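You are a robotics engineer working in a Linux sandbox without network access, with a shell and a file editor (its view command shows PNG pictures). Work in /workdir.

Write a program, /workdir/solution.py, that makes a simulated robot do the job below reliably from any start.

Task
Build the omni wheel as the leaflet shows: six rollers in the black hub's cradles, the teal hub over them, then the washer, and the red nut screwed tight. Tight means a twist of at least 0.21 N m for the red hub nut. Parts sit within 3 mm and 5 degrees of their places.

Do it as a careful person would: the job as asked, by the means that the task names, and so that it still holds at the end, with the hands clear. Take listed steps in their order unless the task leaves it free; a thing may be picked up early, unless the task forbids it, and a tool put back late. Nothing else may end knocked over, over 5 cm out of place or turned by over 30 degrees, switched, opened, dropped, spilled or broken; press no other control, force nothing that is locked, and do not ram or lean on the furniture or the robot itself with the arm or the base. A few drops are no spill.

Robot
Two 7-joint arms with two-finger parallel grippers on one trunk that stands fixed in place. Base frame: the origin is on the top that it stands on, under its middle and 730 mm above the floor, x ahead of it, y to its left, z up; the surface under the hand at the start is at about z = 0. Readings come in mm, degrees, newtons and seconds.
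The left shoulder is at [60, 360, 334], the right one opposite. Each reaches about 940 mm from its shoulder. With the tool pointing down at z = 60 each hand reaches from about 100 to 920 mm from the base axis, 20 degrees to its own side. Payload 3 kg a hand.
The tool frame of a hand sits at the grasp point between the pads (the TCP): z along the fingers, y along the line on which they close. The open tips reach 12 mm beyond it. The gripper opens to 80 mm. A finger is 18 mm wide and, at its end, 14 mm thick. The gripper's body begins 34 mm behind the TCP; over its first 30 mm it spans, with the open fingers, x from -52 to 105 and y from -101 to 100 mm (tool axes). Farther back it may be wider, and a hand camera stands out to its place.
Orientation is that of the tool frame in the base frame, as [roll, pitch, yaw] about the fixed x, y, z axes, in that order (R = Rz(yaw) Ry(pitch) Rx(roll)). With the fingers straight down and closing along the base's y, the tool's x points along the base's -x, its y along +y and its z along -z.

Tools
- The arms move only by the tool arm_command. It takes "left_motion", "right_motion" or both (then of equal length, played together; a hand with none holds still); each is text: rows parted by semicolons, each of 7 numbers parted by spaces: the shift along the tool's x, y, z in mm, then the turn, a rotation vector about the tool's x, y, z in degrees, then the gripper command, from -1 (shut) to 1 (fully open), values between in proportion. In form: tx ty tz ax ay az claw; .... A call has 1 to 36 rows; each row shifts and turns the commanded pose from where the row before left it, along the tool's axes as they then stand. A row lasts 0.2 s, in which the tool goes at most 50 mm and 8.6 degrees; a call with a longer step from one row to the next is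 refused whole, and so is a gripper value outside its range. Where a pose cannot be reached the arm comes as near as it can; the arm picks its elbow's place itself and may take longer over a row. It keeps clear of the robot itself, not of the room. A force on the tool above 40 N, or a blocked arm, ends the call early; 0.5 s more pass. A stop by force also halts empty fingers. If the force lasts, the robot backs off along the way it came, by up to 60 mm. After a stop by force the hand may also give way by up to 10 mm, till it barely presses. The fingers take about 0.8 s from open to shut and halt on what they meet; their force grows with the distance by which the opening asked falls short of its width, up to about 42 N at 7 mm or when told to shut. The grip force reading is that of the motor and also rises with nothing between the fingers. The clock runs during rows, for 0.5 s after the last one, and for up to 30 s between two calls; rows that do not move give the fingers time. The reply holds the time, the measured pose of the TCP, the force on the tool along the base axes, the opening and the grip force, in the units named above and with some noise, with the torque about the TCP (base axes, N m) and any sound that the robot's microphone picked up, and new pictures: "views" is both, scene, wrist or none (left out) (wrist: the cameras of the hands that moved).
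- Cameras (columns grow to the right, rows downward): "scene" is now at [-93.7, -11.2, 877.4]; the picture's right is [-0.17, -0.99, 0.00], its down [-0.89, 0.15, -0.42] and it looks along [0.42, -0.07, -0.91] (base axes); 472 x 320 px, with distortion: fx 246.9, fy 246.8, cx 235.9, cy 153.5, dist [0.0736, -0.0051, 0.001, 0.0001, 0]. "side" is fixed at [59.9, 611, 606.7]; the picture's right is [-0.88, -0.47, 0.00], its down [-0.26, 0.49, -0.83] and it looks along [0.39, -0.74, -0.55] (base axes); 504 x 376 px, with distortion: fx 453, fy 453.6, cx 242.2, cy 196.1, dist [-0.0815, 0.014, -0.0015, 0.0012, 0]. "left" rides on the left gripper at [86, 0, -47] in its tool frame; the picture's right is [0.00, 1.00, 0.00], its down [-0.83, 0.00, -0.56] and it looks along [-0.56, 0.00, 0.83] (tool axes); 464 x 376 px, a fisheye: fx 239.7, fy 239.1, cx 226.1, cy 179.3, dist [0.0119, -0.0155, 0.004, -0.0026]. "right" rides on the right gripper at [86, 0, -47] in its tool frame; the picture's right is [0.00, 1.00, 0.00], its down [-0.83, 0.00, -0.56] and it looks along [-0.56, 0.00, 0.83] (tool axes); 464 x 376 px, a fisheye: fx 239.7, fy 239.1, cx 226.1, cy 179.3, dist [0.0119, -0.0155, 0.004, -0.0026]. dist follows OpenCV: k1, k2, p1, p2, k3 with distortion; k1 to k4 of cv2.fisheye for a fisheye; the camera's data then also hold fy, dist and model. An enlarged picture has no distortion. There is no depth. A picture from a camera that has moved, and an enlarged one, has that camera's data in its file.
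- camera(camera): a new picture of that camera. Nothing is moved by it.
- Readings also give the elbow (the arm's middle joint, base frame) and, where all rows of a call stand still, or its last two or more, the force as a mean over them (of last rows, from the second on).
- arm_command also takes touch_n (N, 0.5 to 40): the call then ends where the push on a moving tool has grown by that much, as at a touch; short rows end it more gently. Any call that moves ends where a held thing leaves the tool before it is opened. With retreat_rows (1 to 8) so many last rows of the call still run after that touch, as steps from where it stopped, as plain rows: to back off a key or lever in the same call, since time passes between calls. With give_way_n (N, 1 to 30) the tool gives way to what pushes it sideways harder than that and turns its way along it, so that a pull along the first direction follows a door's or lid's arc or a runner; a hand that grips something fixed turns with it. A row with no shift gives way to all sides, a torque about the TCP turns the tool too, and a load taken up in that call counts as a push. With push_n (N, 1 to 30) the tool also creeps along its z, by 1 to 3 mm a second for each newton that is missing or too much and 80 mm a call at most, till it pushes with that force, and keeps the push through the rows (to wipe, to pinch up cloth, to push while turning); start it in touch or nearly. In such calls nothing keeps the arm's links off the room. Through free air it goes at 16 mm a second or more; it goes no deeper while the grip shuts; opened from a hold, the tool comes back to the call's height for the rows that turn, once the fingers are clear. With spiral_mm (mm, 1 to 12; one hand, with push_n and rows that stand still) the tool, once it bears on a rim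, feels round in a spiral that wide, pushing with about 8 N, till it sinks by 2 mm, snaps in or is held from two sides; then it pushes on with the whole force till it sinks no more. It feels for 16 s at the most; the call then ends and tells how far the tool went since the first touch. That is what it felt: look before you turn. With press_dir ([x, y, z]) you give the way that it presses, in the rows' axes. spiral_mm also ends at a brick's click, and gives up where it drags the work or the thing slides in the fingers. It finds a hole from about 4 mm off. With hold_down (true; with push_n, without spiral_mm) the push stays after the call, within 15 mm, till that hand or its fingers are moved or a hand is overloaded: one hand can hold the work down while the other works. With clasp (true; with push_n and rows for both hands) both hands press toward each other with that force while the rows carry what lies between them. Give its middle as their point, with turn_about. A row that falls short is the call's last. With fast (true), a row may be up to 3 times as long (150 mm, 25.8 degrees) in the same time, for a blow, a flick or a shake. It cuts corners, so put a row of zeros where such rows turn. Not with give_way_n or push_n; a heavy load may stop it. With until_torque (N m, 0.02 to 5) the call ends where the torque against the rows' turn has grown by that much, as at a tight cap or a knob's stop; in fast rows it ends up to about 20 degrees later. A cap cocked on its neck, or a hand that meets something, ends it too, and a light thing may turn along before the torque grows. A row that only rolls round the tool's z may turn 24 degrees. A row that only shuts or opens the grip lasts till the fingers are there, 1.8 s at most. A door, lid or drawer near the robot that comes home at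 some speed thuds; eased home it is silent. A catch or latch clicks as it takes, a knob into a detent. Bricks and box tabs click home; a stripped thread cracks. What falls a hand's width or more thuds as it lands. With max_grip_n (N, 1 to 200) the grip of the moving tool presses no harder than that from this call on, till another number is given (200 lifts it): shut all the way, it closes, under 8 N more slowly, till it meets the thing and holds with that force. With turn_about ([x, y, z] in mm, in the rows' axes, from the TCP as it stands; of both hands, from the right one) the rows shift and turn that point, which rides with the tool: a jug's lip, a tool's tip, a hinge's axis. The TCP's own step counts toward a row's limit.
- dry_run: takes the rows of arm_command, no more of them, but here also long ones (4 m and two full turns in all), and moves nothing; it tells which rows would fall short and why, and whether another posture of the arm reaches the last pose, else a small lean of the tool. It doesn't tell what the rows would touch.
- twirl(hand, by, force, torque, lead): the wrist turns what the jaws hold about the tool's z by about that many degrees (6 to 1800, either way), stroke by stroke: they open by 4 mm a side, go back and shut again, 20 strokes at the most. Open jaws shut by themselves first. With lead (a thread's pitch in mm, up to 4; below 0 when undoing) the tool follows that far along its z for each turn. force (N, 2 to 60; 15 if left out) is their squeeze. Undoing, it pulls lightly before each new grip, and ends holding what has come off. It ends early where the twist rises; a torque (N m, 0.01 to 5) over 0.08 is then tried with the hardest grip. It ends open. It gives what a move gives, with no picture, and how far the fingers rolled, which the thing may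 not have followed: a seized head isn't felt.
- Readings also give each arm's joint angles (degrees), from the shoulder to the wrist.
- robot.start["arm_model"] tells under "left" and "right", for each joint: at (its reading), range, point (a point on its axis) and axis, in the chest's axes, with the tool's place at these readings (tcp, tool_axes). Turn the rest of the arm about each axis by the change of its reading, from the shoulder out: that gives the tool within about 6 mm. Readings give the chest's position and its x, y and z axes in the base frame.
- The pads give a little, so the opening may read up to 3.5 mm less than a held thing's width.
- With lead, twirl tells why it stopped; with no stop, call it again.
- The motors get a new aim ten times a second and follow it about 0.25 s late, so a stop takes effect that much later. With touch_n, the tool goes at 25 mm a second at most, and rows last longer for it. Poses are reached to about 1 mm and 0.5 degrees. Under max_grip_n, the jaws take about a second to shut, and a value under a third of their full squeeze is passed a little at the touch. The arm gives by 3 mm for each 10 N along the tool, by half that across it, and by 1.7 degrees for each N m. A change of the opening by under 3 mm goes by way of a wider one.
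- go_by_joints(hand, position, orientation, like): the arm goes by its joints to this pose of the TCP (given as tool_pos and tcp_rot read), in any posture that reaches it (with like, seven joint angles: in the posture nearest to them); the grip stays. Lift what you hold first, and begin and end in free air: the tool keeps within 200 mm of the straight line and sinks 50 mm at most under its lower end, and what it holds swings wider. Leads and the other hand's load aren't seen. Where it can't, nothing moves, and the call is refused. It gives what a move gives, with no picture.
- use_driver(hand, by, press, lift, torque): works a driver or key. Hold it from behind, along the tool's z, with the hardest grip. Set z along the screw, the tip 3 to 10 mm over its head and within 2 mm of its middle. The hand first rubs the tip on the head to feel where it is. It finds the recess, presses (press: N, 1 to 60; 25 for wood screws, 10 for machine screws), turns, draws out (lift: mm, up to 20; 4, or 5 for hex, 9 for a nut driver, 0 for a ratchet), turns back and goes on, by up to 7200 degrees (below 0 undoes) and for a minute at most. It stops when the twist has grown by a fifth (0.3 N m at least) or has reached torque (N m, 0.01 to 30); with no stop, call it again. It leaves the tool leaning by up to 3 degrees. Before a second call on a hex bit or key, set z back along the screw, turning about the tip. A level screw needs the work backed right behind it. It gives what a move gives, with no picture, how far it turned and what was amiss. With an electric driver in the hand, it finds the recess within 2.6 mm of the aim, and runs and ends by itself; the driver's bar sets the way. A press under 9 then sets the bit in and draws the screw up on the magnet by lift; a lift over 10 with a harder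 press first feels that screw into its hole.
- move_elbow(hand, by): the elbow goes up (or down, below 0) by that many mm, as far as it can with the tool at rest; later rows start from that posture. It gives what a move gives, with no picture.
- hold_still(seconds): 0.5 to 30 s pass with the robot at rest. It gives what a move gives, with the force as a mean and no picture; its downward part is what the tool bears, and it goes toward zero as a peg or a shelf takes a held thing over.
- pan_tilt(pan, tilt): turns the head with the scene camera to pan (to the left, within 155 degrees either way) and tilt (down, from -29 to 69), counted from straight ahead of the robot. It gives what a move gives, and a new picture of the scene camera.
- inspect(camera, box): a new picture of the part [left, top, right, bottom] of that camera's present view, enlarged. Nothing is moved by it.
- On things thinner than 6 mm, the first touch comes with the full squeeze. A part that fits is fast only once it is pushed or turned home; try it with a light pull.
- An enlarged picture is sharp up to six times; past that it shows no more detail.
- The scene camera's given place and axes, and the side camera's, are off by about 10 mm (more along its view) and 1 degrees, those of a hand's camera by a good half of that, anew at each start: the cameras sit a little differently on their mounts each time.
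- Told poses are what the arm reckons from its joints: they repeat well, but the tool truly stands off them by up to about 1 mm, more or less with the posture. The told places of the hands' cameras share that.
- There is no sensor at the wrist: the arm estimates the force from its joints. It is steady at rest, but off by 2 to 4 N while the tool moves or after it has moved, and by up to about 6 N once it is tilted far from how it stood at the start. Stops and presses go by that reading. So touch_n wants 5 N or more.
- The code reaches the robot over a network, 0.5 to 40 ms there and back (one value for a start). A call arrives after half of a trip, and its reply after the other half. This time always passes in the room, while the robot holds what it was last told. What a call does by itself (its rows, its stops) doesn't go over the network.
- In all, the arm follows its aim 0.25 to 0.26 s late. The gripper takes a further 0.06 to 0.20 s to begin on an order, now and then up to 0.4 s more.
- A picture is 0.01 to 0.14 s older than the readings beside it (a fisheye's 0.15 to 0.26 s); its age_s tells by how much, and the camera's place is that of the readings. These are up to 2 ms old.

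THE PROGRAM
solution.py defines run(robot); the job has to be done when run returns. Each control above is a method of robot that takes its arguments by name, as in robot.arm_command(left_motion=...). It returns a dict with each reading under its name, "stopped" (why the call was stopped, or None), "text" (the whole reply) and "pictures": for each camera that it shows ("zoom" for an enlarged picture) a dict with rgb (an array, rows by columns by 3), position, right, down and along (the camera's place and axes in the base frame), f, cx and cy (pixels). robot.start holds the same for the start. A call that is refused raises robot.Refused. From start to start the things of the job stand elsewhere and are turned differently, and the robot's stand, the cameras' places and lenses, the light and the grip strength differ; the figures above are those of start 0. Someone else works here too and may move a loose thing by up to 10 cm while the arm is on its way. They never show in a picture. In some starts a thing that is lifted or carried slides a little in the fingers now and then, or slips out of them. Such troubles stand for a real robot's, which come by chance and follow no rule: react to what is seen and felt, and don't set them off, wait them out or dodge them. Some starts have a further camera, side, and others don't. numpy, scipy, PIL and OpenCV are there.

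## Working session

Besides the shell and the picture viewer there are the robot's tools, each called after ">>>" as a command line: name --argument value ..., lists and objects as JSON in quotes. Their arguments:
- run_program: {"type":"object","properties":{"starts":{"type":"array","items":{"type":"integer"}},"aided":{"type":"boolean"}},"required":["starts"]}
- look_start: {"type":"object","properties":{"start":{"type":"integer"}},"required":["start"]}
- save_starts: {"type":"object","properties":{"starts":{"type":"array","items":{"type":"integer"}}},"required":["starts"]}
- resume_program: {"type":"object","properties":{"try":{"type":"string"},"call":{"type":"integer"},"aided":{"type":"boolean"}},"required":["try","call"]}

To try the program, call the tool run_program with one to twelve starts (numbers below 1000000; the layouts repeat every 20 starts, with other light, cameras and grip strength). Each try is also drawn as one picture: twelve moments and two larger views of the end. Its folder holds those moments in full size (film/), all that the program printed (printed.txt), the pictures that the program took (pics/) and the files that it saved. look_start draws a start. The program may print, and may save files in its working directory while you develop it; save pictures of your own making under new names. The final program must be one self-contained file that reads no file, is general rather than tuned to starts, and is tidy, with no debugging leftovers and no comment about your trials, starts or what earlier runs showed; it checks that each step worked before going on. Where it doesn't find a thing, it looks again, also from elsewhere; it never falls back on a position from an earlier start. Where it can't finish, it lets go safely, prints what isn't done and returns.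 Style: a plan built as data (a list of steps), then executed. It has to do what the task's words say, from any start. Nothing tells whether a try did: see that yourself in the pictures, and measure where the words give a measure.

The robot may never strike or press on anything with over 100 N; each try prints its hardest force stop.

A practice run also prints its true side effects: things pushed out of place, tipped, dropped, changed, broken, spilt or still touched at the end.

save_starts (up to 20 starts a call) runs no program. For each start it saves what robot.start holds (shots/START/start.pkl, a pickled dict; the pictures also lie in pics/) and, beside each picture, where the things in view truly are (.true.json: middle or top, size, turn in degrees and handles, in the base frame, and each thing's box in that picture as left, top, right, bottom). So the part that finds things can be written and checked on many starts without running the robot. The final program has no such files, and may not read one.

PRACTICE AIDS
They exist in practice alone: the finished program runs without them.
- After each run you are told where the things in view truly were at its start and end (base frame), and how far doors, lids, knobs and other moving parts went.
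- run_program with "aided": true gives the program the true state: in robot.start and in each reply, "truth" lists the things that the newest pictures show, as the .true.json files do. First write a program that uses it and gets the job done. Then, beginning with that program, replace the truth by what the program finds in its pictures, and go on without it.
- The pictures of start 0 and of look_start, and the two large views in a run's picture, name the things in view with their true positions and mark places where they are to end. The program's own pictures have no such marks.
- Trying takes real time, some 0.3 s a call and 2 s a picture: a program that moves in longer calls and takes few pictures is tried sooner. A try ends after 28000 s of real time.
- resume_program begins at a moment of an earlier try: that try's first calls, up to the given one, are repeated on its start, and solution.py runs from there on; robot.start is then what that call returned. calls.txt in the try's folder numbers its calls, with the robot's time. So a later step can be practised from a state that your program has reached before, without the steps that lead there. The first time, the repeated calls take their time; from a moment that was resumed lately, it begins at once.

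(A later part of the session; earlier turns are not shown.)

```bash
cd /workdir && cat src/g_job.py
```

```text
# ---------------------------------------------------------------- the job

SQUEEZE = 18.0
TIGHT = 0.21
TIGHTENING_SQUEEZE = 30.0
LEAD = 1.25
STROKE = 300.0
LOOKOUTS = [(75, 30, 0), (120, 170, 0), (75, -130, 0), (20, 100, -60)]
ALL_ROUND = [(0, 0, 0), (0, 0, 0), (0, 0.8, 0), (0, -0.8, 0), (0.8, 0, 0), (-0.8, 0, 0)]
FEELERS = {ROLLER: [(0, 0, 0), (0, 0, 0), (0, 0.6, 0), (0, -0.6, 0), (0, 0, 2), (0, 0, -2)],
           TEAL_HUB: ALL_ROUND[:4] + [(0.8, 0, 2), (-0.8, 0, -2)], WASHER: ALL_ROUND, NUT: ALL_ROUND}
HOVER = {ROLLER: 16, TEAL_HUB: 35, WASHER: 25, NUT: 20}
SLACK = {ROLLER: 1.5, TEAL_HUB: 2.0, WASHER: 7.0, NUT: 3.0}
Load = namedtuple('Load', 'kind hold width')


def fit_to_seat(kind, hold):
    """Whether a part held like this can go straight into its seat."""
    if kind is ROLLER:
        return abs(hold[1, 0]) < 0.3 and abs(hold[0, 3]) < 7.5
    return hold[2, 2] < 0


def caught_end(T):
    """For a roller stuck at T in the frame of its seat: the end (1 or -1) whose body rests on a jaw, or else 0."""
    x, _, height = max(apply(T, [[15, 0, 0], [-15, 0, 0]]), key=lambda end: end[2])
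    return np.sign(x) * (height > 7)


class Job:
    def __init__(self, robot):
        self.robot = robot
        readings = dict(robot.start)
        self.hands = [Hand(robot, name, readings) for name in SIDES]
        self.hand = None
        self.load = None
        self.bench = None
        self.setbacks = 0
        self.threaded = self.tight = self.finished = False
        attach(self)  # DEV

    # ---- moving about

    def other(self, hand):
        return next(h for h in self.hands if h is not hand)

    def planner(self, hand=None, without=None):
        hand = hand or self.hand
        return Planner(self.bench, hand, self.other(hand) if hand is self.hand else None, without)

    def lookout(self, hand):
        """Where the hand looks over the board from; each setback in a row gives another place."""
        x, y, yaw = LOOKOUTS[self.setbacks % len(LOOKOUTS)]
        return downward(self.bench.hub[:3, 3] + [x, y * hand.side, 350], yaw * hand.side) @ turn('y', 26)

    def travel(self, goal, *beyond):
        path = self.planner().route(goal, beyond=beyond)
        if path is None:
            raise Setback(f'the {self.hand.name} hand has no clear way')
        self.hand.move(path, 40)

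    def rise(self, hand):
        """Takes a hand up into free air."""
        if hand.tool[2, 3] < 340:
            path = hand is self.hand and self.planner().route(self.lookout(hand))
            if path:
                hand.move(path, 40)
            else:
                hand.follow([raised(hand.tool, 360 - hand.tool[2, 3])], touch_n=15)

    def park(self, hand):
        self.rise(hand)
        hand.jump(downward([400, 360 * hand.side, 520], -90 * hand.side))
        if hand is self.hand:
            self.hand = None

    def call_out(self, hand):
        """Brings a hand to the lookout over the board; the other one keeps out of the way."""
        if self.hand not in (None, hand):
            self.park(self.hand)
        self.hand = hand
        self.rise(hand)
        hand.jump(self.lookout(hand))
        if not hand.calibrated:
            self.calibrate()
            self.call_out(hand)

    # ---- looking

    def find_kit(self):
        for hand in sorted(self.hands, key=lambda h: -h.tool[2, 3]):
            self.park(hand)
        for pan, tilt in ((0, 64), (30, 60), (-30, 60)):
            view = View(self.robot.pan_tilt(pan=pan, tilt=tilt)['pictures']['scene'])
            board = find_board(view)
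            if board is not None:
                self.bench = Bench(board @ pose([8, 0, 0]))
                self.bench.bulky = find_bulky(view, self.bench.hub)
                return
        raise Setback('the kit board is not in sight')

    def ring_view(self, reach):
        """A picture of the white ring round the black hub, and the ring's middle."""
        guess = apply(self.bench.hub, [0, 0, BOARD_TOP])
        view = self.hand.zoom(guess + circle(RING_RADIUS + reach))
        middle = fit_ring(view, search_ring(view, guess, reach))
        if middle is None:
            raise Setback('the ring round the hub is not in sight')
        return view, middle

    def calibrate(self):
        """Learns how the hand's camera sits, and from that the poses of the hub and the leaflet."""
        hand, bench = self.hand, self.bench
        hand.open(80)
        wide = hand.view()
        sightings = [self.ring_view(70)]
        bench.shift_hub(sightings[0][1])
        if bench.leaflet is None:
            bench.leaflet = find_leaflet(wide, bench.hub)
        if bench.leaflet is None:
            raise Setback('the leaflet is not in sight')
        out = (bench.hub[:3, 3] - hand.arm.points[1]) * [1, 1, 0]
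        spot = bench.hub[:3, 3] + unit(out) * max(0, 385 - norm(out))
        for roll, height, further in ((-90, 150, 80), (-45, 90, 0), (0, 170, 0), (90, 150, 80), (170, 95, 0)):
            self.travel(downward(spot + UP * height + further * unit(out), bearing(out) - roll * hand.side))
            sightings.append(self.ring_view(25))
        hand.mount, middle, slack = fit_mount(*zip(*sightings))
        bench.shift_hub(middle)
        wide.pose = wide.told @ hand.mount
        yaw, leaflet = board_yaw(wide, bench.hub), find_leaflet(wide, bench.hub)
        print(hand.name, 'mount', hand.mount[:3, 3], rotvec(hand.mount), 'hub', middle, round(slack, 2), 'yaw', yaw)  # DEV
        if slack > 1.5 or yaw is None:
            raise Setback('the pictures of the board do not agree')
        bench.place_hub(pose(bench.hub[:3, 3]) @ turn('z', yaw))
        if leaflet is not None:
            bench.leaflet = leaflet
        hand.calibrated = True

    def survey(self):
        """Looks over the whole board; after a round of setbacks, with the other hand."""
        hand = self.hand or self.hands[0]
        self.call_out(self.other(hand) if self.setbacks and self.setbacks % len(LOOKOUTS) == 0 else hand)
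        self.bench.update(self.hand)
        show(self.bench)  # DEV

    def look_at_hub(self):
        """Measures the pose of the black hub from close by: by the ring round it, and by its jaws while they show."""
        hand, bench = self.hand, self.bench
        guess = apply(bench.hub, [0, 0, BOARD_TOP])
        view = hand.zoom(guess + circle(RING_RADIUS + 6))
        middle = fit_ring(view, guess, doubt=0.3)
        if middle is None:
            hand.calibrated = False
            raise Setback('the ring round the hub is not where it was')
        bench.shift_hub(middle)
        nest = raised(bench.hub, middle[2] - BOARD_TOP)
        parts = bench.parts + ([Part(self.load.kind, hand.tool @ self.load.hold)] if self.load else [])
        screens = [body for part in parts for body in part.kind.bodies(part.pose)]
        play, match = fit_edges(view, JAW_EDGES, nest, screens + hand.fingers() + [apply(nest, SPINDLE_BODY)])
        print('   hub', middle, 'play', play[:2, 3], round(bearing(play[:3, 0]), 2), round(match, 2))  # DEV
        if match > 0.55:
            bench.play = play
        return nest @ bench.play

    def look_again(self, part):
        """The part as the hand's camera sees it from close by."""
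        hand, bench, kind = self.hand, self.bench, part.kind
        view = hand.zoom(ball_about(part.pose[:3, 3], kind.radius + 12))
        belief = near_to(part.pose, 2, 10) if kind is WASHER else bench.lies(kind)
        T, share = fit_part(view, kind, part.pose, belief, hand.fingers())
        bench.forget(part)
        if share < 0.85 and kind is not WASHER:
            score = kind.colour(view.rgb) * ~bench.shadows(view, kind, 1)
            found = bench.search(view, kind, part.pose[:3, 3], score, hand.fingers())
            if found is not None:
                T, share = max((T, share), fit_part(view, kind, found, belief, hand.fingers(), (1, 0.6)), key=lambda fit: fit[1])
        compare('close', kind, T, share)  # DEV
        if share < kind.sure:
            raise Setback(f'the {kind.name} is not where it was')
        bench.parts.append(Part(kind, bench.bedded(view, T) if kind is WASHER else levelled(kind, T)))
        return bench.parts[-1]

    def look_in_hand(self):
        """Measures where the load sits in the tool's frame."""
        hand, (kind, hold, width) = self.hand, self.load
        if not hand.holds(width):
            raise Setback(f'the {kind.name} is not in the fingers')
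        expected = hand.tool @ hold
        view = hand.zoom(ball_about(expected[:3, 3], kind.radius + 12))
        for reaches, shift, swing in (((4, 3, 2, 1, 0.6), 3, 8), ((9, 7, 5, 3, 2, 1, 0.6), 6, 20)):
            T, share = fit_part(view, kind, expected, near_to(expected, shift, swing), hand.fingers(), reaches)
            compare('held', kind, T, share, hand)  # DEV
            if share > kind.sure:
                self.load = Load(kind, inv(hand.tool) @ T, width)
                return
        raise Setback(f'the {kind.name} is not seen well in the fingers')

    def look_at_seat(self, kind, seat):
        """Checks that a part that was just let go of is in its seat."""
        view = self.hand.zoom(ball_about(seat[:3, 3], kind.radius + 8))
        T, share = fit_part(view, kind, seat, near_to(seat, 2, 10), self.hand.fingers())
        compare('seated', kind, T, share)  # DEV
        if share < kind.sure or (kind is WASHER and tinted(view, T)):
            raise Setback(f'the {kind.name} is not seen in its place')
        self.bench.parts.append(Part(kind, seat if sits_in(kind, T, seat) else levelled(kind, T)))
        if not self.bench.seated(self.bench.parts[-1]):
            raise Setback(f'the {kind.name} does not sit right')

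    def look_at_nut(self):
        """Measures how high the nut is on its thread."""
        bench, seat = self.bench, self.bench.seats(NUT)[0]
        halfway = raised(seat, (NUT_HOME - seat[2, 3]) / 2)
        view = self.hand.zoom(ball_about(halfway[:3, 3], NUT.radius + 12))
        T, share = fit_part(view, NUT, halfway, near_to(halfway, np.array([0.2, 0.2, 6]), 3), self.hand.fingers())
        compare('nut', NUT, T, share)  # DEV
        bench.parts = [part for part in bench.parts if part.kind is not NUT]
        if share < NUT.sure:
            raise Setback('the nut is not seen on its thread')
        bench.parts.append(Part(NUT, raised(seat, T[2, 3] - seat[2, 3])))
        return T[2, 3]

    # ---- choosing

    def choose(self, parts, direct):
        """The best hand, part and grasp for taking one of the parts to a seat, or else to a spare place, or None."""
        options = []
        for hand, part in itertools.product(sorted(self.hands, key=lambda h: h is not self.hand), parts):
            kind, planner, drops = part.kind, self.planner(hand, part), {}
            places = self.bench.free_seats(kind) if direct else planner.spare_places(kind, self.hands)
            choices = [grip for grip in kind.grips if not direct or fit_to_seat(kind, grip.hold)]
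            for grasp in itertools.islice(planner.grasps(part, choices), 60 if places else 0):
                grip = grasp.grip
                if id(grip) not in drops:
                    drops[id(grip)] = next(planner.drops(kind, grip.hold, grip.width, places), None)
                if drops[id(grip)]:
                    options.append((grasp.cost + drops[id(grip)].cost + 2 * (hand is not self.hand), hand, part, grasp))
                    break
            if options and options[-1][0] < 5:
                break
        return min(options, key=lambda option: option[0])[1:] if options else None

    def next_move(self, kind):
        """What to pick up next: a part for its seat if that can be done, else one to lay elsewhere first."""
        bench = self.bench
        wanted, covering = bench.loose(kind), bench.on_top(kind)
        if covering and self.threaded:
            raise Setback(f'the {kind.name} is missing under the nut')
        plain = min(kind.grips, key=lambda grip: grip.cost)
        open_to = [hand for hand in self.hands
                   if next(self.planner(hand).drops(kind, plain.hold, plain.width, bench.free_seats(kind)), None)]
        crowding = [] if open_to else bench.near([bench.hub], HUB_ROOM, kind)
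        neighbours = bench.near([part.pose for part in wanted], 45, kind)
        ways = [(0, wanted, True), (12, crowding, False), (13, wanted, False), (20, neighbours, False)]
        best = (np.inf, None)
        for detour, parts, direct in [(0, covering, False)] if covering else ways:
            choice = self.choose(parts, direct) if detour < best[0] else None
            if choice and detour + choice[2].cost < best[0]:
                best = (detour + choice[2].cost, choice)
        if best[1] is None:
            raise Setback(f'neither hand can get at the {kind.name}')
        return best[1]

    # ---- handling

    def approach(self, part, grasp):
        """Brings the open fingers before the part; tells the part as seen from there, and the grasp for it."""
        hand = self.hand
        hand.open(grasp.opening)
        for _ in range(4):
            self.travel(backed(grasp.tool, STAND_OFF), grasp.tool)
            part = self.look_again(part)
            planner = self.planner(without=part)
            grasp = next(itertools.chain(planner.grasps(part, [grasp.grip], hand.tool),
                                         planner.grasps(part, part.kind.grips, hand.tool)), None)
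            if grasp is None:
                break
            if abs(grasp.opening - hand.opening) > 2:
                hand.open(grasp.opening)
            if max(apart(backed(grasp.tool, STAND_OFF), hand.tool)) < 15:
                return part, grasp
        raise Setback(f'the {part.kind.name} cannot be taken this way')

    def pick(self, part, grasp):
        hand, kind = self.hand, part.kind
        try:
            part, grasp = self.approach(part, grasp)
            hand.move([backed(grasp.tool, STAND_OFF), backed(grasp.tool, 20)], 10)
            hand.follow([backed(grasp.tool, 17), backed(grasp.tool, -grasp.grip.deeper)], 3, touch_n=8)
            self.bench.forget(part)
            if apart(hand.tool, grasp.tool)[0] > 2.8:
                raise Setback(f'the fingers met something on the way to the {kind.name}')
            hold = inv(hand.tool) @ swung(part.pose, grasp.grip.skew)
            hand.shut(SQUEEZE)
            print('   gripped', round(hand.opening, 1), hand.read('grasp_force'))  # DEV
            if not hand.holds(grasp.grip.width):
                hand.open(grasp.opening)
                raise Setback(f'the fingers did not close on the {kind.name}')
            self.load = Load(kind, hold, grasp.grip.width)
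            hand.move([backed(hand.tool, STAND_OFF)], 10)
            self.look_in_hand()
        except Setback:
            hand.failed_grasps.append(grasp.tool)
            raise

    def carry(self, places, height):
        """Brings the load to a height over one of the places; tells that place, or None if there is no way."""
        planner, (kind, hold, width) = self.planner(), self.load
        cloud = balls(apply(hold, kind.balls[:, :3]), 1.0)
        for drop in itertools.islice(planner.drops(kind, hold, width, places, self.hand.tool), 16 if places else 0):
            path = planner.route(raised(drop.tool, height), cloud, [drop.tool])
            if path:
                self.hand.move(path, 40)
                return drop.place
        return None

    def let_go(self):
        self.hand.open(max(self.load.width, self.hand.opening) + 5)
        self.load = None
        self.hand.move([backed(self.hand.tool, STAND_OFF)], 8)

    def lay_aside(self):
        hand, kind = self.hand, self.load.kind
        place = self.carry(self.planner().spare_places(kind, self.hands), 35)
        if place is None:
            raise Setback(f'there is no place to lay the {kind.name} down')
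        with contextlib.suppress(Setback):
            self.look_in_hand()
        goal = place @ inv(self.load.hold)
        hand.move([raised(goal, 20)], 10)
        hand.follow([raised(goal, 0.3)], 3, touch_n=6)
        self.let_go()
        self.bench.parts.append(Part(kind, place))

    def set_in(self, place):
        """Lowers the load into its seat, trying a little to each side where it will not go down."""
        hand, bench, kind = self.hand, self.bench, self.load.kind
        seat = min(kind.seats, key=lambda seat: norm((bench.hub @ seat - place)[:3, 3]))
        symmetry = inv(bench.hub @ seat) @ place
        hub = self.look_at_hub()
        self.look_in_hand()
        feelers, along = list(FEELERS[kind]), 0.0
        for _ in range(7):
            x, y, yaw = feelers[0]
            goal = hub @ seat @ nudge([x + along, y, 0, 0, 0, yaw]) @ symmetry @ inv(self.load.hold)
            if self.planner().room_to_drop(kind, goal, self.load.width) < -BRUSH:
                break
            hand.move([raised(goal, HOVER[kind] + 8), raised(goal, HOVER[kind])], 5)
            before = hand.tool  # DEV
            hand.follow([raised(goal, HOVER[kind] - 1), raised(goal, -3)], 2, touch_n=7)
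            print('   lowered', (inv(hub @ seat) @ pose(before[:3, 3] - goal[:3, 3]) @ hub @ seat)[:2, 3], (inv(hub @ seat) @ pose(hand.tool[:3, 3] - goal[:3, 3]) @ hub @ seat)[:3, 3], hand.read('ft_force'), 'lean', leans(goal[None]), 'feeler', x + along, y, yaw)  # DEV
            if not hand.holds(self.load.width):
                raise Setback(f'the {kind.name} slipped out of the fingers')
            if hand.tool[2, 3] - goal[2, 3] < SLACK[kind]:
                self.let_go()
                return self.look_at_seat(kind, bench.hub @ seat)
            stuck = inv(hub @ seat) @ hand.tool
            hand.move([raised(goal, HOVER[kind] + 10)], 5)
            hub = self.look_at_hub()
            self.look_in_hand()
            end = caught_end(stuck @ self.load.hold) if kind is ROLLER else 0
            along -= 0.7 * end
            if not end:
                feelers = feelers[1:] + feelers[:1]
        raise Setback(f'the {kind.name} will not go into its place')

    # ---- the steps

    def fit(self, kind):
        """Makes one move towards having all the parts of this kind in their seats."""
        bench = self.bench
        self.survey()
        if kind is WASHER and not any(part.kind is WASHER for part in bench.parts):
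            bench.find_washer(self.hand)
        if bench.filled(kind) or not all(map(bench.filled, KINDS[:KINDS.index(kind)])):
            return
        if not bench.loose(kind):
            raise Setback(f'the {kind.name} is not in sight')
        hand, part, grasp = self.next_move(kind)
        print('plan', hand.name, part.kind.name, part.pose[:3, 3], 'cost', round(grasp.cost, 1), 'lean', leans(grasp.tool[None]), 'grip', round(grasp.grip.cost, 1), grasp.opening)  # DEV
        if hand is not self.hand:
            self.call_out(hand)
        self.pick(part, grasp)
        ready = part.kind is kind and fit_to_seat(kind, self.load.hold)
        place = self.carry(bench.free_seats(kind), HOVER[kind] + 10) if ready else None
        if place is None:
            self.lay_aside()
        else:
            self.set_in(place)

    def take_nut(self, height, squeeze, wound):
        """Winds the open hand back to this wrist angle, and grips the nut, which stands at this height, from above."""
        hand = self.hand
        hand.open(37)
        hand.roll(wound - hand.wrist)
        hand.settle(downward(self.bench.hub[:3, 3] + UP * (height + 9), bearing(-hand.tool[:3, 0])))
        hand.shut(squeeze)
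        tell('take', hand)  # DEV
        if not hand.holds(28):
            raise Setback('the fingers did not close on the nut')

    def nut_resists(self, height):
        """Turns the nut on as far as the pads carry it, and feels whether it then stands a twist of TIGHT."""
        self.take_nut(height, TIGHTENING_SQUEEZE, -65)
        self.hand.roll(120)
        self.take_nut(height, TIGHTENING_SQUEEZE, -15)
        felt = self.hand.roll(18, rate=3, until_torque=TIGHT)
        print('    felt', felt)  # DEV
        return felt

    def tighten(self):
        """Runs the nut down its thread until it resists time after time, and ends on a turn in which the pads slip."""
        bench = self.bench
        hand = max(self.hands, key=lambda h: norm(bench.hub[:2, 3] - h.arm.points[1][:2]))
        if hand is not self.hand or not hand.calibrated or self.setbacks:
            self.call_out(hand)
        hand.open(37)
        self.travel(downward(bench.seats(NUT)[0][:3, 3] + UP * STAND_OFF, bearing(-hand.tool[:3, 0])))
        self.look_at_hub()
        height = float(np.clip(self.look_at_nut(), NUT_HOME, NUT.seats[0][2, 3]))
        hand.move([downward(bench.hub[:3, 3] + UP * (height + 25), bearing(-hand.tool[:3, 0]))], 10)
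        self.threaded, resists = True, False
        for _ in range(12):
            self.take_nut(height, SQUEEZE + 6, -STROKE / 2)
            sink = min(LEAD * STROKE / 360, height - NUT_HOME)
            height -= sink
            stopped = hand.roll(STROKE, sink=sink, until_torque=0.18)
            resists = (stopped or sink == 0) and all(self.nut_resists(height) for _ in range(3))
            if resists:
                self.take_nut(height, TIGHTENING_SQUEEZE, -30)
                hand.roll(60)
                break
        hand.open(37)
        hand.move([backed(hand.tool, STAND_OFF)], 8)
        if self.look_at_nut() > NUT_HOME + 2:
            raise Setback('the nut has not come down to the washer')
        if not resists:
            raise Setback(f'the nut does not resist a twist of {TIGHT} N m')
        self.tight = True

    def finish(self):
        """Looks the wheel over once more and takes the hands away."""
        self.survey()
        self.park(self.hand)
        self.finished = True

    def recover(self):
        """Gets the hand empty and away from the parts."""
        hand = self.hand
        if hand is None:
            return
        if self.load and hand.opening > 5:
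            try:
                return self.lay_aside()
            except Setback:
                if self.load and hand.opening > 5:
                    hand.follow([raised(hand.tool, TIP - hand.tool[2, 3])], 5, touch_n=6)
        self.load = None
        if hand.claw == -1:
            hand.open(hand.opening + 10 if hand.opening > 5 else 5)
        if self.planner().clearance([hand.tool], gripper(hand.opening)) < 15 or hand.tool[2, 3] < 40:
            hand.follow([backed(hand.tool, STAND_OFF)], 8, touch_n=15)


Step = namedtuple('Step', 'what done do moves')


def plan_for(job):
    def fitting(what, kind, moves):
        return Step(what, lambda: job.bench.filled(kind), lambda: job.fit(kind), moves)

    return [
        Step('find the kit', lambda: job.bench is not None, job.find_kit, 3),
        fitting('six rollers in the cradles', ROLLER, 45),
        fitting('teal hub over the rollers', TEAL_HUB, 16),
        fitting('washer on the teal hub', WASHER, 16),
        fitting('red nut on the thread', NUT, 16),
        Step('nut screwed tight', lambda: job.tight, job.tighten, 4),
        Step('hands clear', lambda: job.finished, job.finish, 5),
    ]


def run(robot):
    """Always works on the first step that is not done, so a step that comes undone is taken up again."""
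    job = Job(robot)
    plan = plan_for(job)
    moves = Counter()
    troubles = (Setback, robot.Refused)
    while True:
        step = next((step for step in plan if not step.done()), None)
        if step is None:
            print('The wheel is built and its nut is tight.')
            return
        if moves[step.what] == step.moves:
            break
        moves[step.what] += 1
        job.finished = False
        try:
            step.do()
            job.setbacks = 0
        except troubles as trouble:
            print(f'{step.what}: {trouble}')
            job.setbacks += 1
            with contextlib.suppress(*troubles):
                job.recover()
    if job.hand is not None:
        with contextlib.suppress(*troubles):
            job.park(job.hand)
    print('Not done:', '; '.join(step.what for step in plan[plan.index(step):-1]) or step.what)
```

```bash
cd /workdir && cat src/d_world.py src/f_plan.py
```

```text
# ---------------------------------------------------------------- solids and clearance

def box(xs, ys, zs, rounding=0.0):
    """A solid: its pose, its half sizes and the radius of its upright edges."""
    low, high = np.transpose([xs, ys, zs]).astype(float)
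    return pose((low + high) / 2), (high - low) / 2, rounding


def post(x, y, radius, bottom, top):
    return box((x - radius, x + radius), (y - radius, y + radius), (bottom, top), radius)


def rod(a, b, radius):
    a, b = np.array(a, float), np.array(b, float)
    axes = Rotation.align_vectors([unit(b - a)], [UP])[0].as_matrix()
    return pose((a + b) / 2, axes), np.array([radius, radius, norm(b - a) / 2]), radius


def moved(T, solids):
    return [(T @ P, half, rounding) for P, half, rounding in solids]


def swollen(solids, by):
    return [(P, half + by, rounding + by) for P, half, rounding in solids]


def corners_of(solid):
    P, half, _ = solid
    return apply(P, block(*np.c_[-half, half]))


def standing(solids):
    """The solids that rise above the board."""
    return [solid for solid in solids if corners_of(solid)[:, 2].max() > BOARD_TOP + 1]


class Obstacles:
    def __init__(self, solids):
        self.back = np.array([inv(P) for P, _, _ in solids])
        self.half = np.array([half for _, half, _ in solids])
        self.rounding = np.array([rounding for _, _, rounding in solids])

    def distances(self, points, which=slice(None)):
        back, rounding = self.back[which], self.rounding[which, None]
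        over = np.abs(points @ back[:, :3, :3].transpose(0, 2, 1) + back[:, None, :3, 3]) - self.half[which, None]
        beside = beyond_corner(over[..., 0] + rounding, over[..., 1] + rounding) - rounding
        return beyond_corner(beside, over[..., 2])

    def clearance(self, balls, T=np.eye(4)):
        """The least gap to a cloud of balls (x, y, z, radius) at pose T, up to 20 mm."""
        points = apply(T, balls[:, :3])
        middle = points.mean(0)
        near = self.distances(middle[None])[:, 0] < (norm(points - middle) + balls[:, 3]).max() + 20
        return (self.distances(points, near) - balls[:, 3]).min(initial=20.0)


def beyond_corner(a, b):
    return np.hypot(np.maximum(a, 0), np.maximum(b, 0)) + np.minimum(np.maximum(a, b), 0)


def balls(points, radius):
    return np.c_[points, np.full(len(points), radius)]


def shell(xs, ys, zs, step):
    """Points over the faces of a box."""
    axes = [np.linspace(a, b, math.ceil(abs(b - a) / step) + 1) for a, b in (xs, ys, zs)]
    points = block(*axes)
    return points[((points == points.min(0)) | (points == points.max(0))).any(1)]


FINGER = np.vstack([balls(shell((-9, 9), (0, np.interp(z, (-22, -6), (26, 14.5))), (z, z), 4.9), 0.0 if z > -8 else 1.0)
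                    for z in (12, 8, 4, 0, -6, -11, -16, -22, -28)])
PALM = np.vstack([balls(shell((-20, 20), (-101, 101), (-34, -34), 10), 4), balls(shell((-26, 26), (-101, 101), (-55, -115), 30), 6),
                  balls(shell((-52, -31), (-28, 28), (-44, -82), 14), 5), balls(shell((72, 106), (-12, 12), (-49, -83), 17), 5),
                  balls(lathe([(50, -105), (60, -135), (50, -165)], 10), 15)])


@functools.lru_cache(maxsize=64)
def gripper(opening):
    """The gripper as two clouds of balls in the tool frame."""
    finger = FINGER + [0, opening / 2, 0, 0]
    return [np.vstack([finger, finger * [1, -1, 1, 1]]), PALM]


def limbs(bones):
    """Balls along the arm from the elbow to the flange."""
    return np.vstack([balls(np.linspace(bones[1], bones[2], 8), 70), balls(np.linspace(bones[2], bones[3], 3), 62)])


def arm_solids(hand):
    bones = hand.arm.bones(hand.posture)
    return ([rod(a - 60 * unit(b - a), b + 60 * unit(b - a), 70) for a, b in zip(bones, bones[1:])]
            + moved(hand.tool, [box((-60, 115), (-110, 110), (-210, 20))]))


# The robot itself; the arms keep 25 mm away from their bases.
POLE = [post(0, 0, 52, 0, 80), box((-120, 74), (-28, 28), (75, 108)),
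        rod((0, 0, 0), (-20, 0, 250), 30), rod((-20, 0, 250), (-140, 0, 900), 35)]
ARM_BASES = {side: swollen(moved(pose([60, 360 * side, 0]), [
    box((-160, 28), (-98, 98), (0, 20)), box((-150, 0), (-78, 78), (0, 140)), post(0, 0, 77, 0, 60),
    post(0, 0, 68, 60, 200), post(0, 0, 80, 200, 300), rod((0, -125, 334), (0, 125, 334), 70)]), 25) for side in (1, -1)}

# The kit board and the black hub, about the foot of the hub's axis.
BOARD = box((-108, 92), (-290, 290), (0, BOARD_TOP))
BOARD_PEGS = [post(0, -145, 14.5, 8, 13), post(0, -145, 7.5, 8, 21), post(-38, -245, 4, 8, 16),
              post(40, -245, 10, 8, 17), post(40, -245, 4, 8, 22),
              *(box((x - 3, x + 3), (y - 6.2, y + 6.2), (8, 24)) for x in (-52, -16, 25, 61) for y in (118, 171.4, 225))]
CRADLES = [solid for k in range(6) for solid in moved(turn('z', 60 * k), [
    box((36, 46), (-6.5, 6.5), (8, 22)), box((44, 51), (-10.5, 10.5), (8, 22))])]
JAW_EDGES = np.array([apply(turn('z', 60 * k), np.c_[edge, [21.6, 21.6]] * [side, 1, 1]) for k in range(6) for side in (1, -1)
                      for edge in ([(15.7, 35.2), (15.7, 39.6)], [(15.7, 39.6), (22.5, 39.6)], [(15.7, 35.2), (20, 35.2)],
                                   [(15.7, 44.45), (15.7, 48.5)], [(15.7, 44.45), (24, 44.45)], [(15.7, 48.5), (24, 44.85)])])
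SPINDLE = [post(0, 0, 15, 8, 13.5), post(0, 0, 12, 8, 21), post(0, 0, 8, 8, 35.5), post(0, 0, 4, 8, 53)]
SPINDLE_BODY = lathe([(12, 8), (8, 36), (4, 53)])
SPOKES = [solid for k in range(3) for solid in moved(turn('z', 60 * k), [box((-50, 50), (-4.5, 4.5), (8, 14))])]
WORKSPACE = [box((-900, 900), (-1200, 1200), (-50, 0)), box((400, 900), (-1200, 1200), (0, 1200)),
             box((-110, 900), (640, 1200), (0, 1200))]
WASHER_POST = pose([40, -245, 18.5])

# The leaflet, about the middle of its front foot; LEAFLET_FACE has x to the right and y up the page.
LEAFLET_FACE = turn('y', 26.8) @ pose(axes=np.array([[0, 0, -1], [-1, 0, 0], [0, 1, 0]]))
LEAFLET = moved(LEAFLET_FACE, [box((-211, 211), (2, 300), (-90, 0))])
LEAFLET_FIGURES = [(-150, 97, 11, 9), (-114, 129, 11, 9), (126, 68.5, 52, 52), (-25, 73, 67, 41), (-151, 47, 45, 29)]


# ---------------------------------------------------------------- the parts

Grip = namedtuple('Grip', 'cost hold width skew deeper')
Part = namedtuple('Part', 'kind pose')


def grips(width, level, bite, least, pitches, offsets, yaws=(0,), cost=0.0, skews=(0,)):
    """Ways to hold a part across its y axis at the height level, the tips reaching bite beyond it.

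    With a skew, the closing fingers first swing the part round by that angle. A shallow grip goes deeper if it can."""
    return [Grip(cost + abs(pitch) / 10 + abs(offset) / 3 + abs(skew) / 15,
                 pose([offset, 0, TIP - max(least, bite - 9 * abs(math.sin(math.radians(pitch))))])
                 @ turn('y', 180 + pitch) @ turn('z', yaw) @ pose([0, 0, -level]), width, skew, 1.5 * (bite < 1.5))
            for pitch in pitches for offset in offsets for yaw in yaws for skew in skews]


def tilted(tilts, headings):
    return [turn('z', heading) @ turn('y', tilt) for tilt in tilts for heading in headings]


class Kind:
    """What is known of a part. In its own frame it lies flat, with its middle at the origin.

    axis is its axis of symmetry, turns are the turns that leave it the same, and a fit better than sure is trusted."""

    def __init__(self, name, colour, pieces, solids, axis, turns, attitudes, grips, seats, pins=(), sure=0.6):
        self.name, self.colour, self.pieces, self.solids, self.axis, self.sure = name, colour, pieces, solids, axis, sure
        self.turns, self.attitudes, self.grips, self.seats, self.pins = np.array(turns), attitudes, grips, seats, pins
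        self.points = np.vstack(pieces)
        self.radius = norm(self.points).max()
        self.balls = balls(np.vstack([self.points[::3], *pins]), 1.0)

    def bodies(self, T):
        return [apply(T, piece) for piece in self.pieces]


ROLLER = Kind(
    'roller', orange,
    [apply(turn('y', 90), lathe([(9.98 - 2.2 * (z / 15) ** 2, z) for z in np.linspace(-15, 15, 11)]))],
    [rod((-15, 0, 0), (15, 0, 0), 9), rod((-8, 0, 0), (8, 0, 0), 10), rod((-19.5, 0, 0), (19.5, 0, 0), 2)], 0,
    [turn('z', flip) @ turn('x', spin) for flip in (0, 180) for spin in range(-180, 180, 4)],
    tilted([0], range(0, 180, 15)) + tilted([35], range(0, 360, 30)),
    grips(20, 0, 4, 3, range(-40, 41, 10), (0, -3, 3, -6, 6, -9, 9))
    + grips(20, 0, 1.3, 1.3, (0, -15, 15), (0, -6, 6), cost=7)
    + grips(39, 0, 4, 4, [0], (0, -5, 5), [90], cost=5) + grips(39, 0, 1.2, 1.2, [0], (0, -5, 5), [90], cost=9)
    + grips(20, 0, 4, 2, (0, -20, 20), [0], cost=9, skews=(-30, -15, 15, 30))
    + grips(20, 0, 1.3, 1.3, (-44, -37, -28, 28, 37, 44), (0, -9, 9), cost=8)
    + grips(20, 0, 1.3, 1.3, (0, -20, 20, -38, 38), [0], cost=12, skews=(-35, -18, 18, 35)),
    [turn('z', 30 + 60 * k) @ pose([42, 0, 19]) @ turn('z', 90) for k in range(6)],
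    [block((15 * end, 19.5 * end), (-2, 2), (-2, 2)) for end in (1, -1)])
TEAL_HUB = Kind(
    'teal hub', teal,
    [lathe([(15.65, -7.5), (15.65, 7.5)]), *sixfold(block((12, 38), (-3.3, 3.3), (-7.5, -0.8))),
     *sixfold(np.vstack([block([x], (-w, w), (-7.5, -1)) for x, w in ((36.9, 3.4), (49.6, 10.15), (50.65, 0.1))]))],
    [post(0, 0, 16, -7.5, 7.5), *(s for k in range(6) for s in moved(turn('z', 60 * k), [
        box((0, 40), (-3, 3), (-7.5, -1)), box((39, 51), (-10, 10), (-7.5, -1))]))], 2,
    [turn('z', 60 * k) for k in range(6)], tilted([0], range(0, 60, 6)),
    grips(32, 4.5, 4, 0, range(-30, 31, 10), (0, -4, 4), (0, 15, 30, 45)), [pose([0, 0, 29.7])])
WASHER = Kind(
    'washer', None, [lathe([(14, -1.5), (14, 1.5)])], [post(0, 0, 14, -1.5, 1.5)], 2,
    [turn('z', spin) for spin in range(0, 360, 15)], [np.eye(4)],
    grips(28, 0, 3.5, 2.5, range(-20, 21, 10), [0]) + grips(28, 0, 1, 1, [0], (0, -4, 4), cost=2),
    [pose([0, 0, 38.7])], sure=0.72)
WASHER_RIMS = [(13.56, 1.5, (-1, 1)), (14, 1.12, (0, 1)), (14, -1.12, (0.2, 1)), (5.19, 1.5, (-1, 1)), (4.35, 0.75, (-1, 0))]
NUT = Kind(
    'nut', red, [lathe([(13.05, -3.95), (13.75, -3.25), (13.75, 5.85), (13.05, 6.55)]), lathe([(8.6, -6.55), (8.6, -3.95)])],
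    [post(0, 0, 14, -6.5, 6.5)], 2,
    [turn('z', spin) for spin in range(0, 360, 15)], [np.eye(4)] + tilted((20, 40), range(0, 360, 45)),
    grips(28, 1.5, 4.5, 2, range(-50, 51, 10), (0, -4, 4)) + grips(28, 2.2, 0, 0, range(-45, 46, 9), (0, -5, 5), cost=7),
    [pose([0, 0, 54.2])])
NUT_HOME = 46.5
KINDS = [ROLLER, TEAL_HUB, WASHER, NUT]


# ---------------------------------------------------------------- planning

STAND_OFF = 40.0
HUB_ROOM = 78.0
BRUSH = 2.5
Grasp = namedtuple('Grasp', 'cost tool grip opening')
Drop = namedtuple('Drop', 'cost tool place')


def leans(tools):
    return np.degrees(np.arccos(np.clip(-tools[:, 2, 2], -1, 1)))


def swings(T, tools):
    """The angles between a pose and many others."""
    return np.degrees(Rotation.from_matrix((inv(T) @ tools)[:, :3, :3]).magnitude())


def crowding_cost(gap):
    """What a narrow gap counts against a move; to brush against something is the last resort."""
    return 0.7 * max(0, 3 - gap) + (gap < 0.3) * (20 - 4 * gap)


def glide(A, B, middle, long_way):
    """Poses from A to B: round the point middle, or straight if that is None; turning either way round."""
    spin = (B @ inv(A))[:3, :3]
    yaw = math.degrees(math.atan2(spin[1, 0] - spin[0, 1], spin[0, 0] + spin[1, 1]))
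    lean = rotvec(inv(turn('z', yaw) @ A) @ B)
    yaw -= long_way * math.copysign(360, yaw)
    a, b = A[:3, 3], B[:3, 3]
    count = math.ceil(max(norm(b - a) / 20, (abs(yaw) + norm(lean)) / 7.5, 1))
    poses = []
    for s in np.arange(1, count + 1) / count:
        place = a + s * (b - a)
        if middle is not None:
            u, v = (a - middle)[:2], (b - middle)[:2]
            place[:2] = middle[:2] + unit((place - middle)[:2]) * (norm(u) + s * (norm(v) - norm(u)))
        poses.append(pose(place, (turn('z', yaw * s) @ A @ nudge([0, 0, 0, *(lean * s)]))[:3, :3]))
    return poses


class Planner:
    """Finds grasps, ways to set down, and routes for one hand, clear of everything but the given part."""

    def __init__(self, bench, hand, other, without=None):
        self.bench, self.hand = bench, hand
        beside = arm_solids(other) if other else []
        self.solids = bench.solids(without)
        self.things = Obstacles(self.solids + POLE + ARM_BASES[1] + ARM_BASES[-1] + beside)
        self.large = Obstacles(bench.furniture() + POLE + beside)
        self.trunk = Obstacles(swollen(POLE[2:], 36) + ARM_BASES[-hand.side])

    def clearance(self, tools, clouds, enough=-np.inf):
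        """The least gap to the clouds at any of the tool poses, or the first one found that is under enough."""
        least = 20.0
        for T, cloud in itertools.product(tools, clouds):
            least = min(least, self.things.clearance(cloud, T))
            if least < enough:
                break
        return least

    def arm_clear(self, q):
        return self.large.clearance(limbs(self.hand.arm.bones(q))) > 0

    def near_trunk(self, q):
        return self.trunk.clearance(limbs(self.hand.arm.bones(q))) < 0

    def best_first(self, costs, tools, above, judge):
        """Yields (cost, index, extra) for the usable tools, cheapest first.

        above gives the pose that a tool comes from; judge gives its clearance and the extra."""
        order = np.argsort(costs, kind='stable')
        order = order[np.isfinite(costs[order]) & self.hand.arm.may_reach(tools[order])]
        found = []
        for first in range(0, len(order), 24):
            batch = order[first:first + 24]
            clear = [(i, gap, extra) for i in batch for gap, extra in [judge(i)] if gap > -BRUSH]
            if clear:
                postures, strain = self.hand.arm.solve([T for i, _, _ in clear for T in (tools[i], above(tools[i]))])
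                found += [(costs[i] + worst + crowding_cost(gap) + 6 * self.near_trunk(q), i, extra)
                          for (i, gap, extra), q, worst in zip(clear, postures[::2], strain.reshape(-1, 2).max(1))
                          if np.isfinite(worst) and self.arm_clear(q)]
            found.sort(key=lambda entry: entry[0])
            while found and found[0][0] <= costs[batch[-1]] + 1:
                yield found.pop(0)
        yield from found

    def grasps(self, part, choices, near=None):
        """Yields the ways to pick up a part by the given grips, best first; near favours a tool pose."""
        kind = part.kind
        flat = pose(part.pose[:3, 3]) @ turn('z', bearing(part.pose[:3, 0])) if slant(kind, part.pose) < 7 else part.pose
        tools = np.concatenate([swung(flat, grip.skew) @ kind.turns @ inv(grip.hold) for grip in choices])
        which = np.repeat(np.arange(len(choices)), len(kind.turns))
        lean = leans(tools)
        costs = np.where(lean < 58, np.array([grip.cost for grip in choices])[which] + lean / 12, np.inf)
        if near is not None:
            costs += swings(near, tools) / 20
        for T in self.hand.failed_grasps:
            costs += 4 * ((norm(tools[:, :3, 3] - T[:3, 3]) < 15) & (swings(T, tools) < 25))

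        def judge(i):
            way = [backed(tools[i], by) for by in (0, 10, 22, STAND_OFF)]
            width = choices[which[i]].width + abs(choices[which[i]].skew) / 2
            snug = self.clearance(way, gripper(width + 5), -BRUSH)
            roomy = self.clearance(way, gripper(width + 10), 0) if snug > 0.3 else snug
            return (roomy, width + 10) if snug > 0.3 and roomy > min(snug - 0.5, 2) else (min(snug, 2), width + 5)

        for cost, i, opening in self.best_first(costs, tools, lambda T: backed(T, STAND_OFF), judge):
            yield Grasp(cost, tools[i], choices[which[i]], opening)

    def room_to_drop(self, kind, tool, width):
        """The least gap to the gripper as it sets a part down at this tool pose and backs away."""
        way = [raised(tool, by) for by in (8 * (kind is WASHER), 15, 35)] + [backed(tool, by) for by in (15, STAND_OFF)]
        return self.clearance(way, gripper(width + 5), -BRUSH)

    def drops(self, kind, hold, width, places, near=None):
        """Yields the ways to set a held part down at one of the places, best first."""
        tools = np.concatenate([place @ kind.turns @ inv(hold) for place in places])
        lean = leans(tools)
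        costs = np.where(lean < 52, lean / 15, np.inf)
        if near is not None:
            costs += swings(near, tools) / 150

        def judge(i):
            return self.room_to_drop(kind, tools[i], width), None

        for cost, i, _ in self.best_first(costs, tools, lambda T: raised(T, 35), judge):
            yield Drop(cost, tools[i], tools[i] @ hold)

    def spare_places(self, kind, hands):
        """Roomy places on the board where a part can lie flat, if possible within the reach of both hands."""
        spots = np.array([self.bench.hub @ pose([x, y, BOARD_TOP]) for x in range(-80, 51, 13) for y in range(-220, 131, 14)])
        disc = balls(np.vstack([circle(r, 0, 24) for r in np.linspace(3, kind.radius + 8 * (kind is not TEAL_HUB), 5)]), 0)
        raised_things = Obstacles(standing(self.solids) + moved(self.bench.hub, [post(0, 0, HUB_ROOM, 0, 50)]))
        room = np.array([raised_things.clearance(disc, raised(T, 4)) for T in spots])
        shared = np.all([hand.arm.may_reach(np.array([downward(T[:3, 3] + UP * 80, 0) for T in spots])) for hand in hands], 0)
        best = [i for i in np.argsort(-room - 20 * shared, kind='stable') if room[i] > 3][:4]
        return [self.bench.resting(kind, spots[i] @ turn('z', yaw))
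                for i in best for yaw in (range(0, 180, 30) if kind is ROLLER else [0])]

    def paths(self, goal):
        """Yields ways from where the hand is to goal: low ones first, then higher ones, and by way of the hub."""
        here, shoulder = self.hand.tool, self.hand.arm.points[1]
        for height in (None, 85, 120, 180, 250, 330):
            tops = [raised(T, height - T[2, 3]) for T in (here, goal)] if height else []
            ways = [(tops, shoulder), (tops, None)]
            if height:
                over_hub = [pose(self.bench.hub[:3, 3] + UP * height, T[:3, :3]) for T in tops]
                ways.append(([tops[0], *over_hub, tops[1]], None))
            for between, middle in ways:
                stops = [here, *between, goal]
                for long_way in (False, True)[:1 + (apart(here, goal)[1] > 30)]:
                    yield [T for A, B in zip(stops, stops[1:])
                           for T in glide(A, B, middle, long_way and apart(A, B)[1] > 30)]

    def route(self, goal, load=None, beyond=()):
        """A clear path from where the hand is to goal, or None.

        load is a cloud of balls that the hand carries; beyond are poses that it must be able to go on to."""
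        hand = self.hand
        clouds = gripper(hand.opening) + ([] if load is None else [load])
        at_ends = self.clearance([hand.tool, goal], clouds) - 0.5
        for gap in sorted({min(4.0, at_ends), min(0.0, at_ends)}, reverse=True):
            for path in self.paths(goal):
                if self.clearance(path, clouds, gap) >= gap:
                    postures = hand.arm.track(hand.posture, path)
                    if postures and all(self.arm_clear(q) for q in postures[::3]):
                        verdict = hand.dry_run(path, beyond)
                        if 'fall short' not in verdict:
                            return path
                        if 'no clear posture' in verdict:
                            return None
        return None
```

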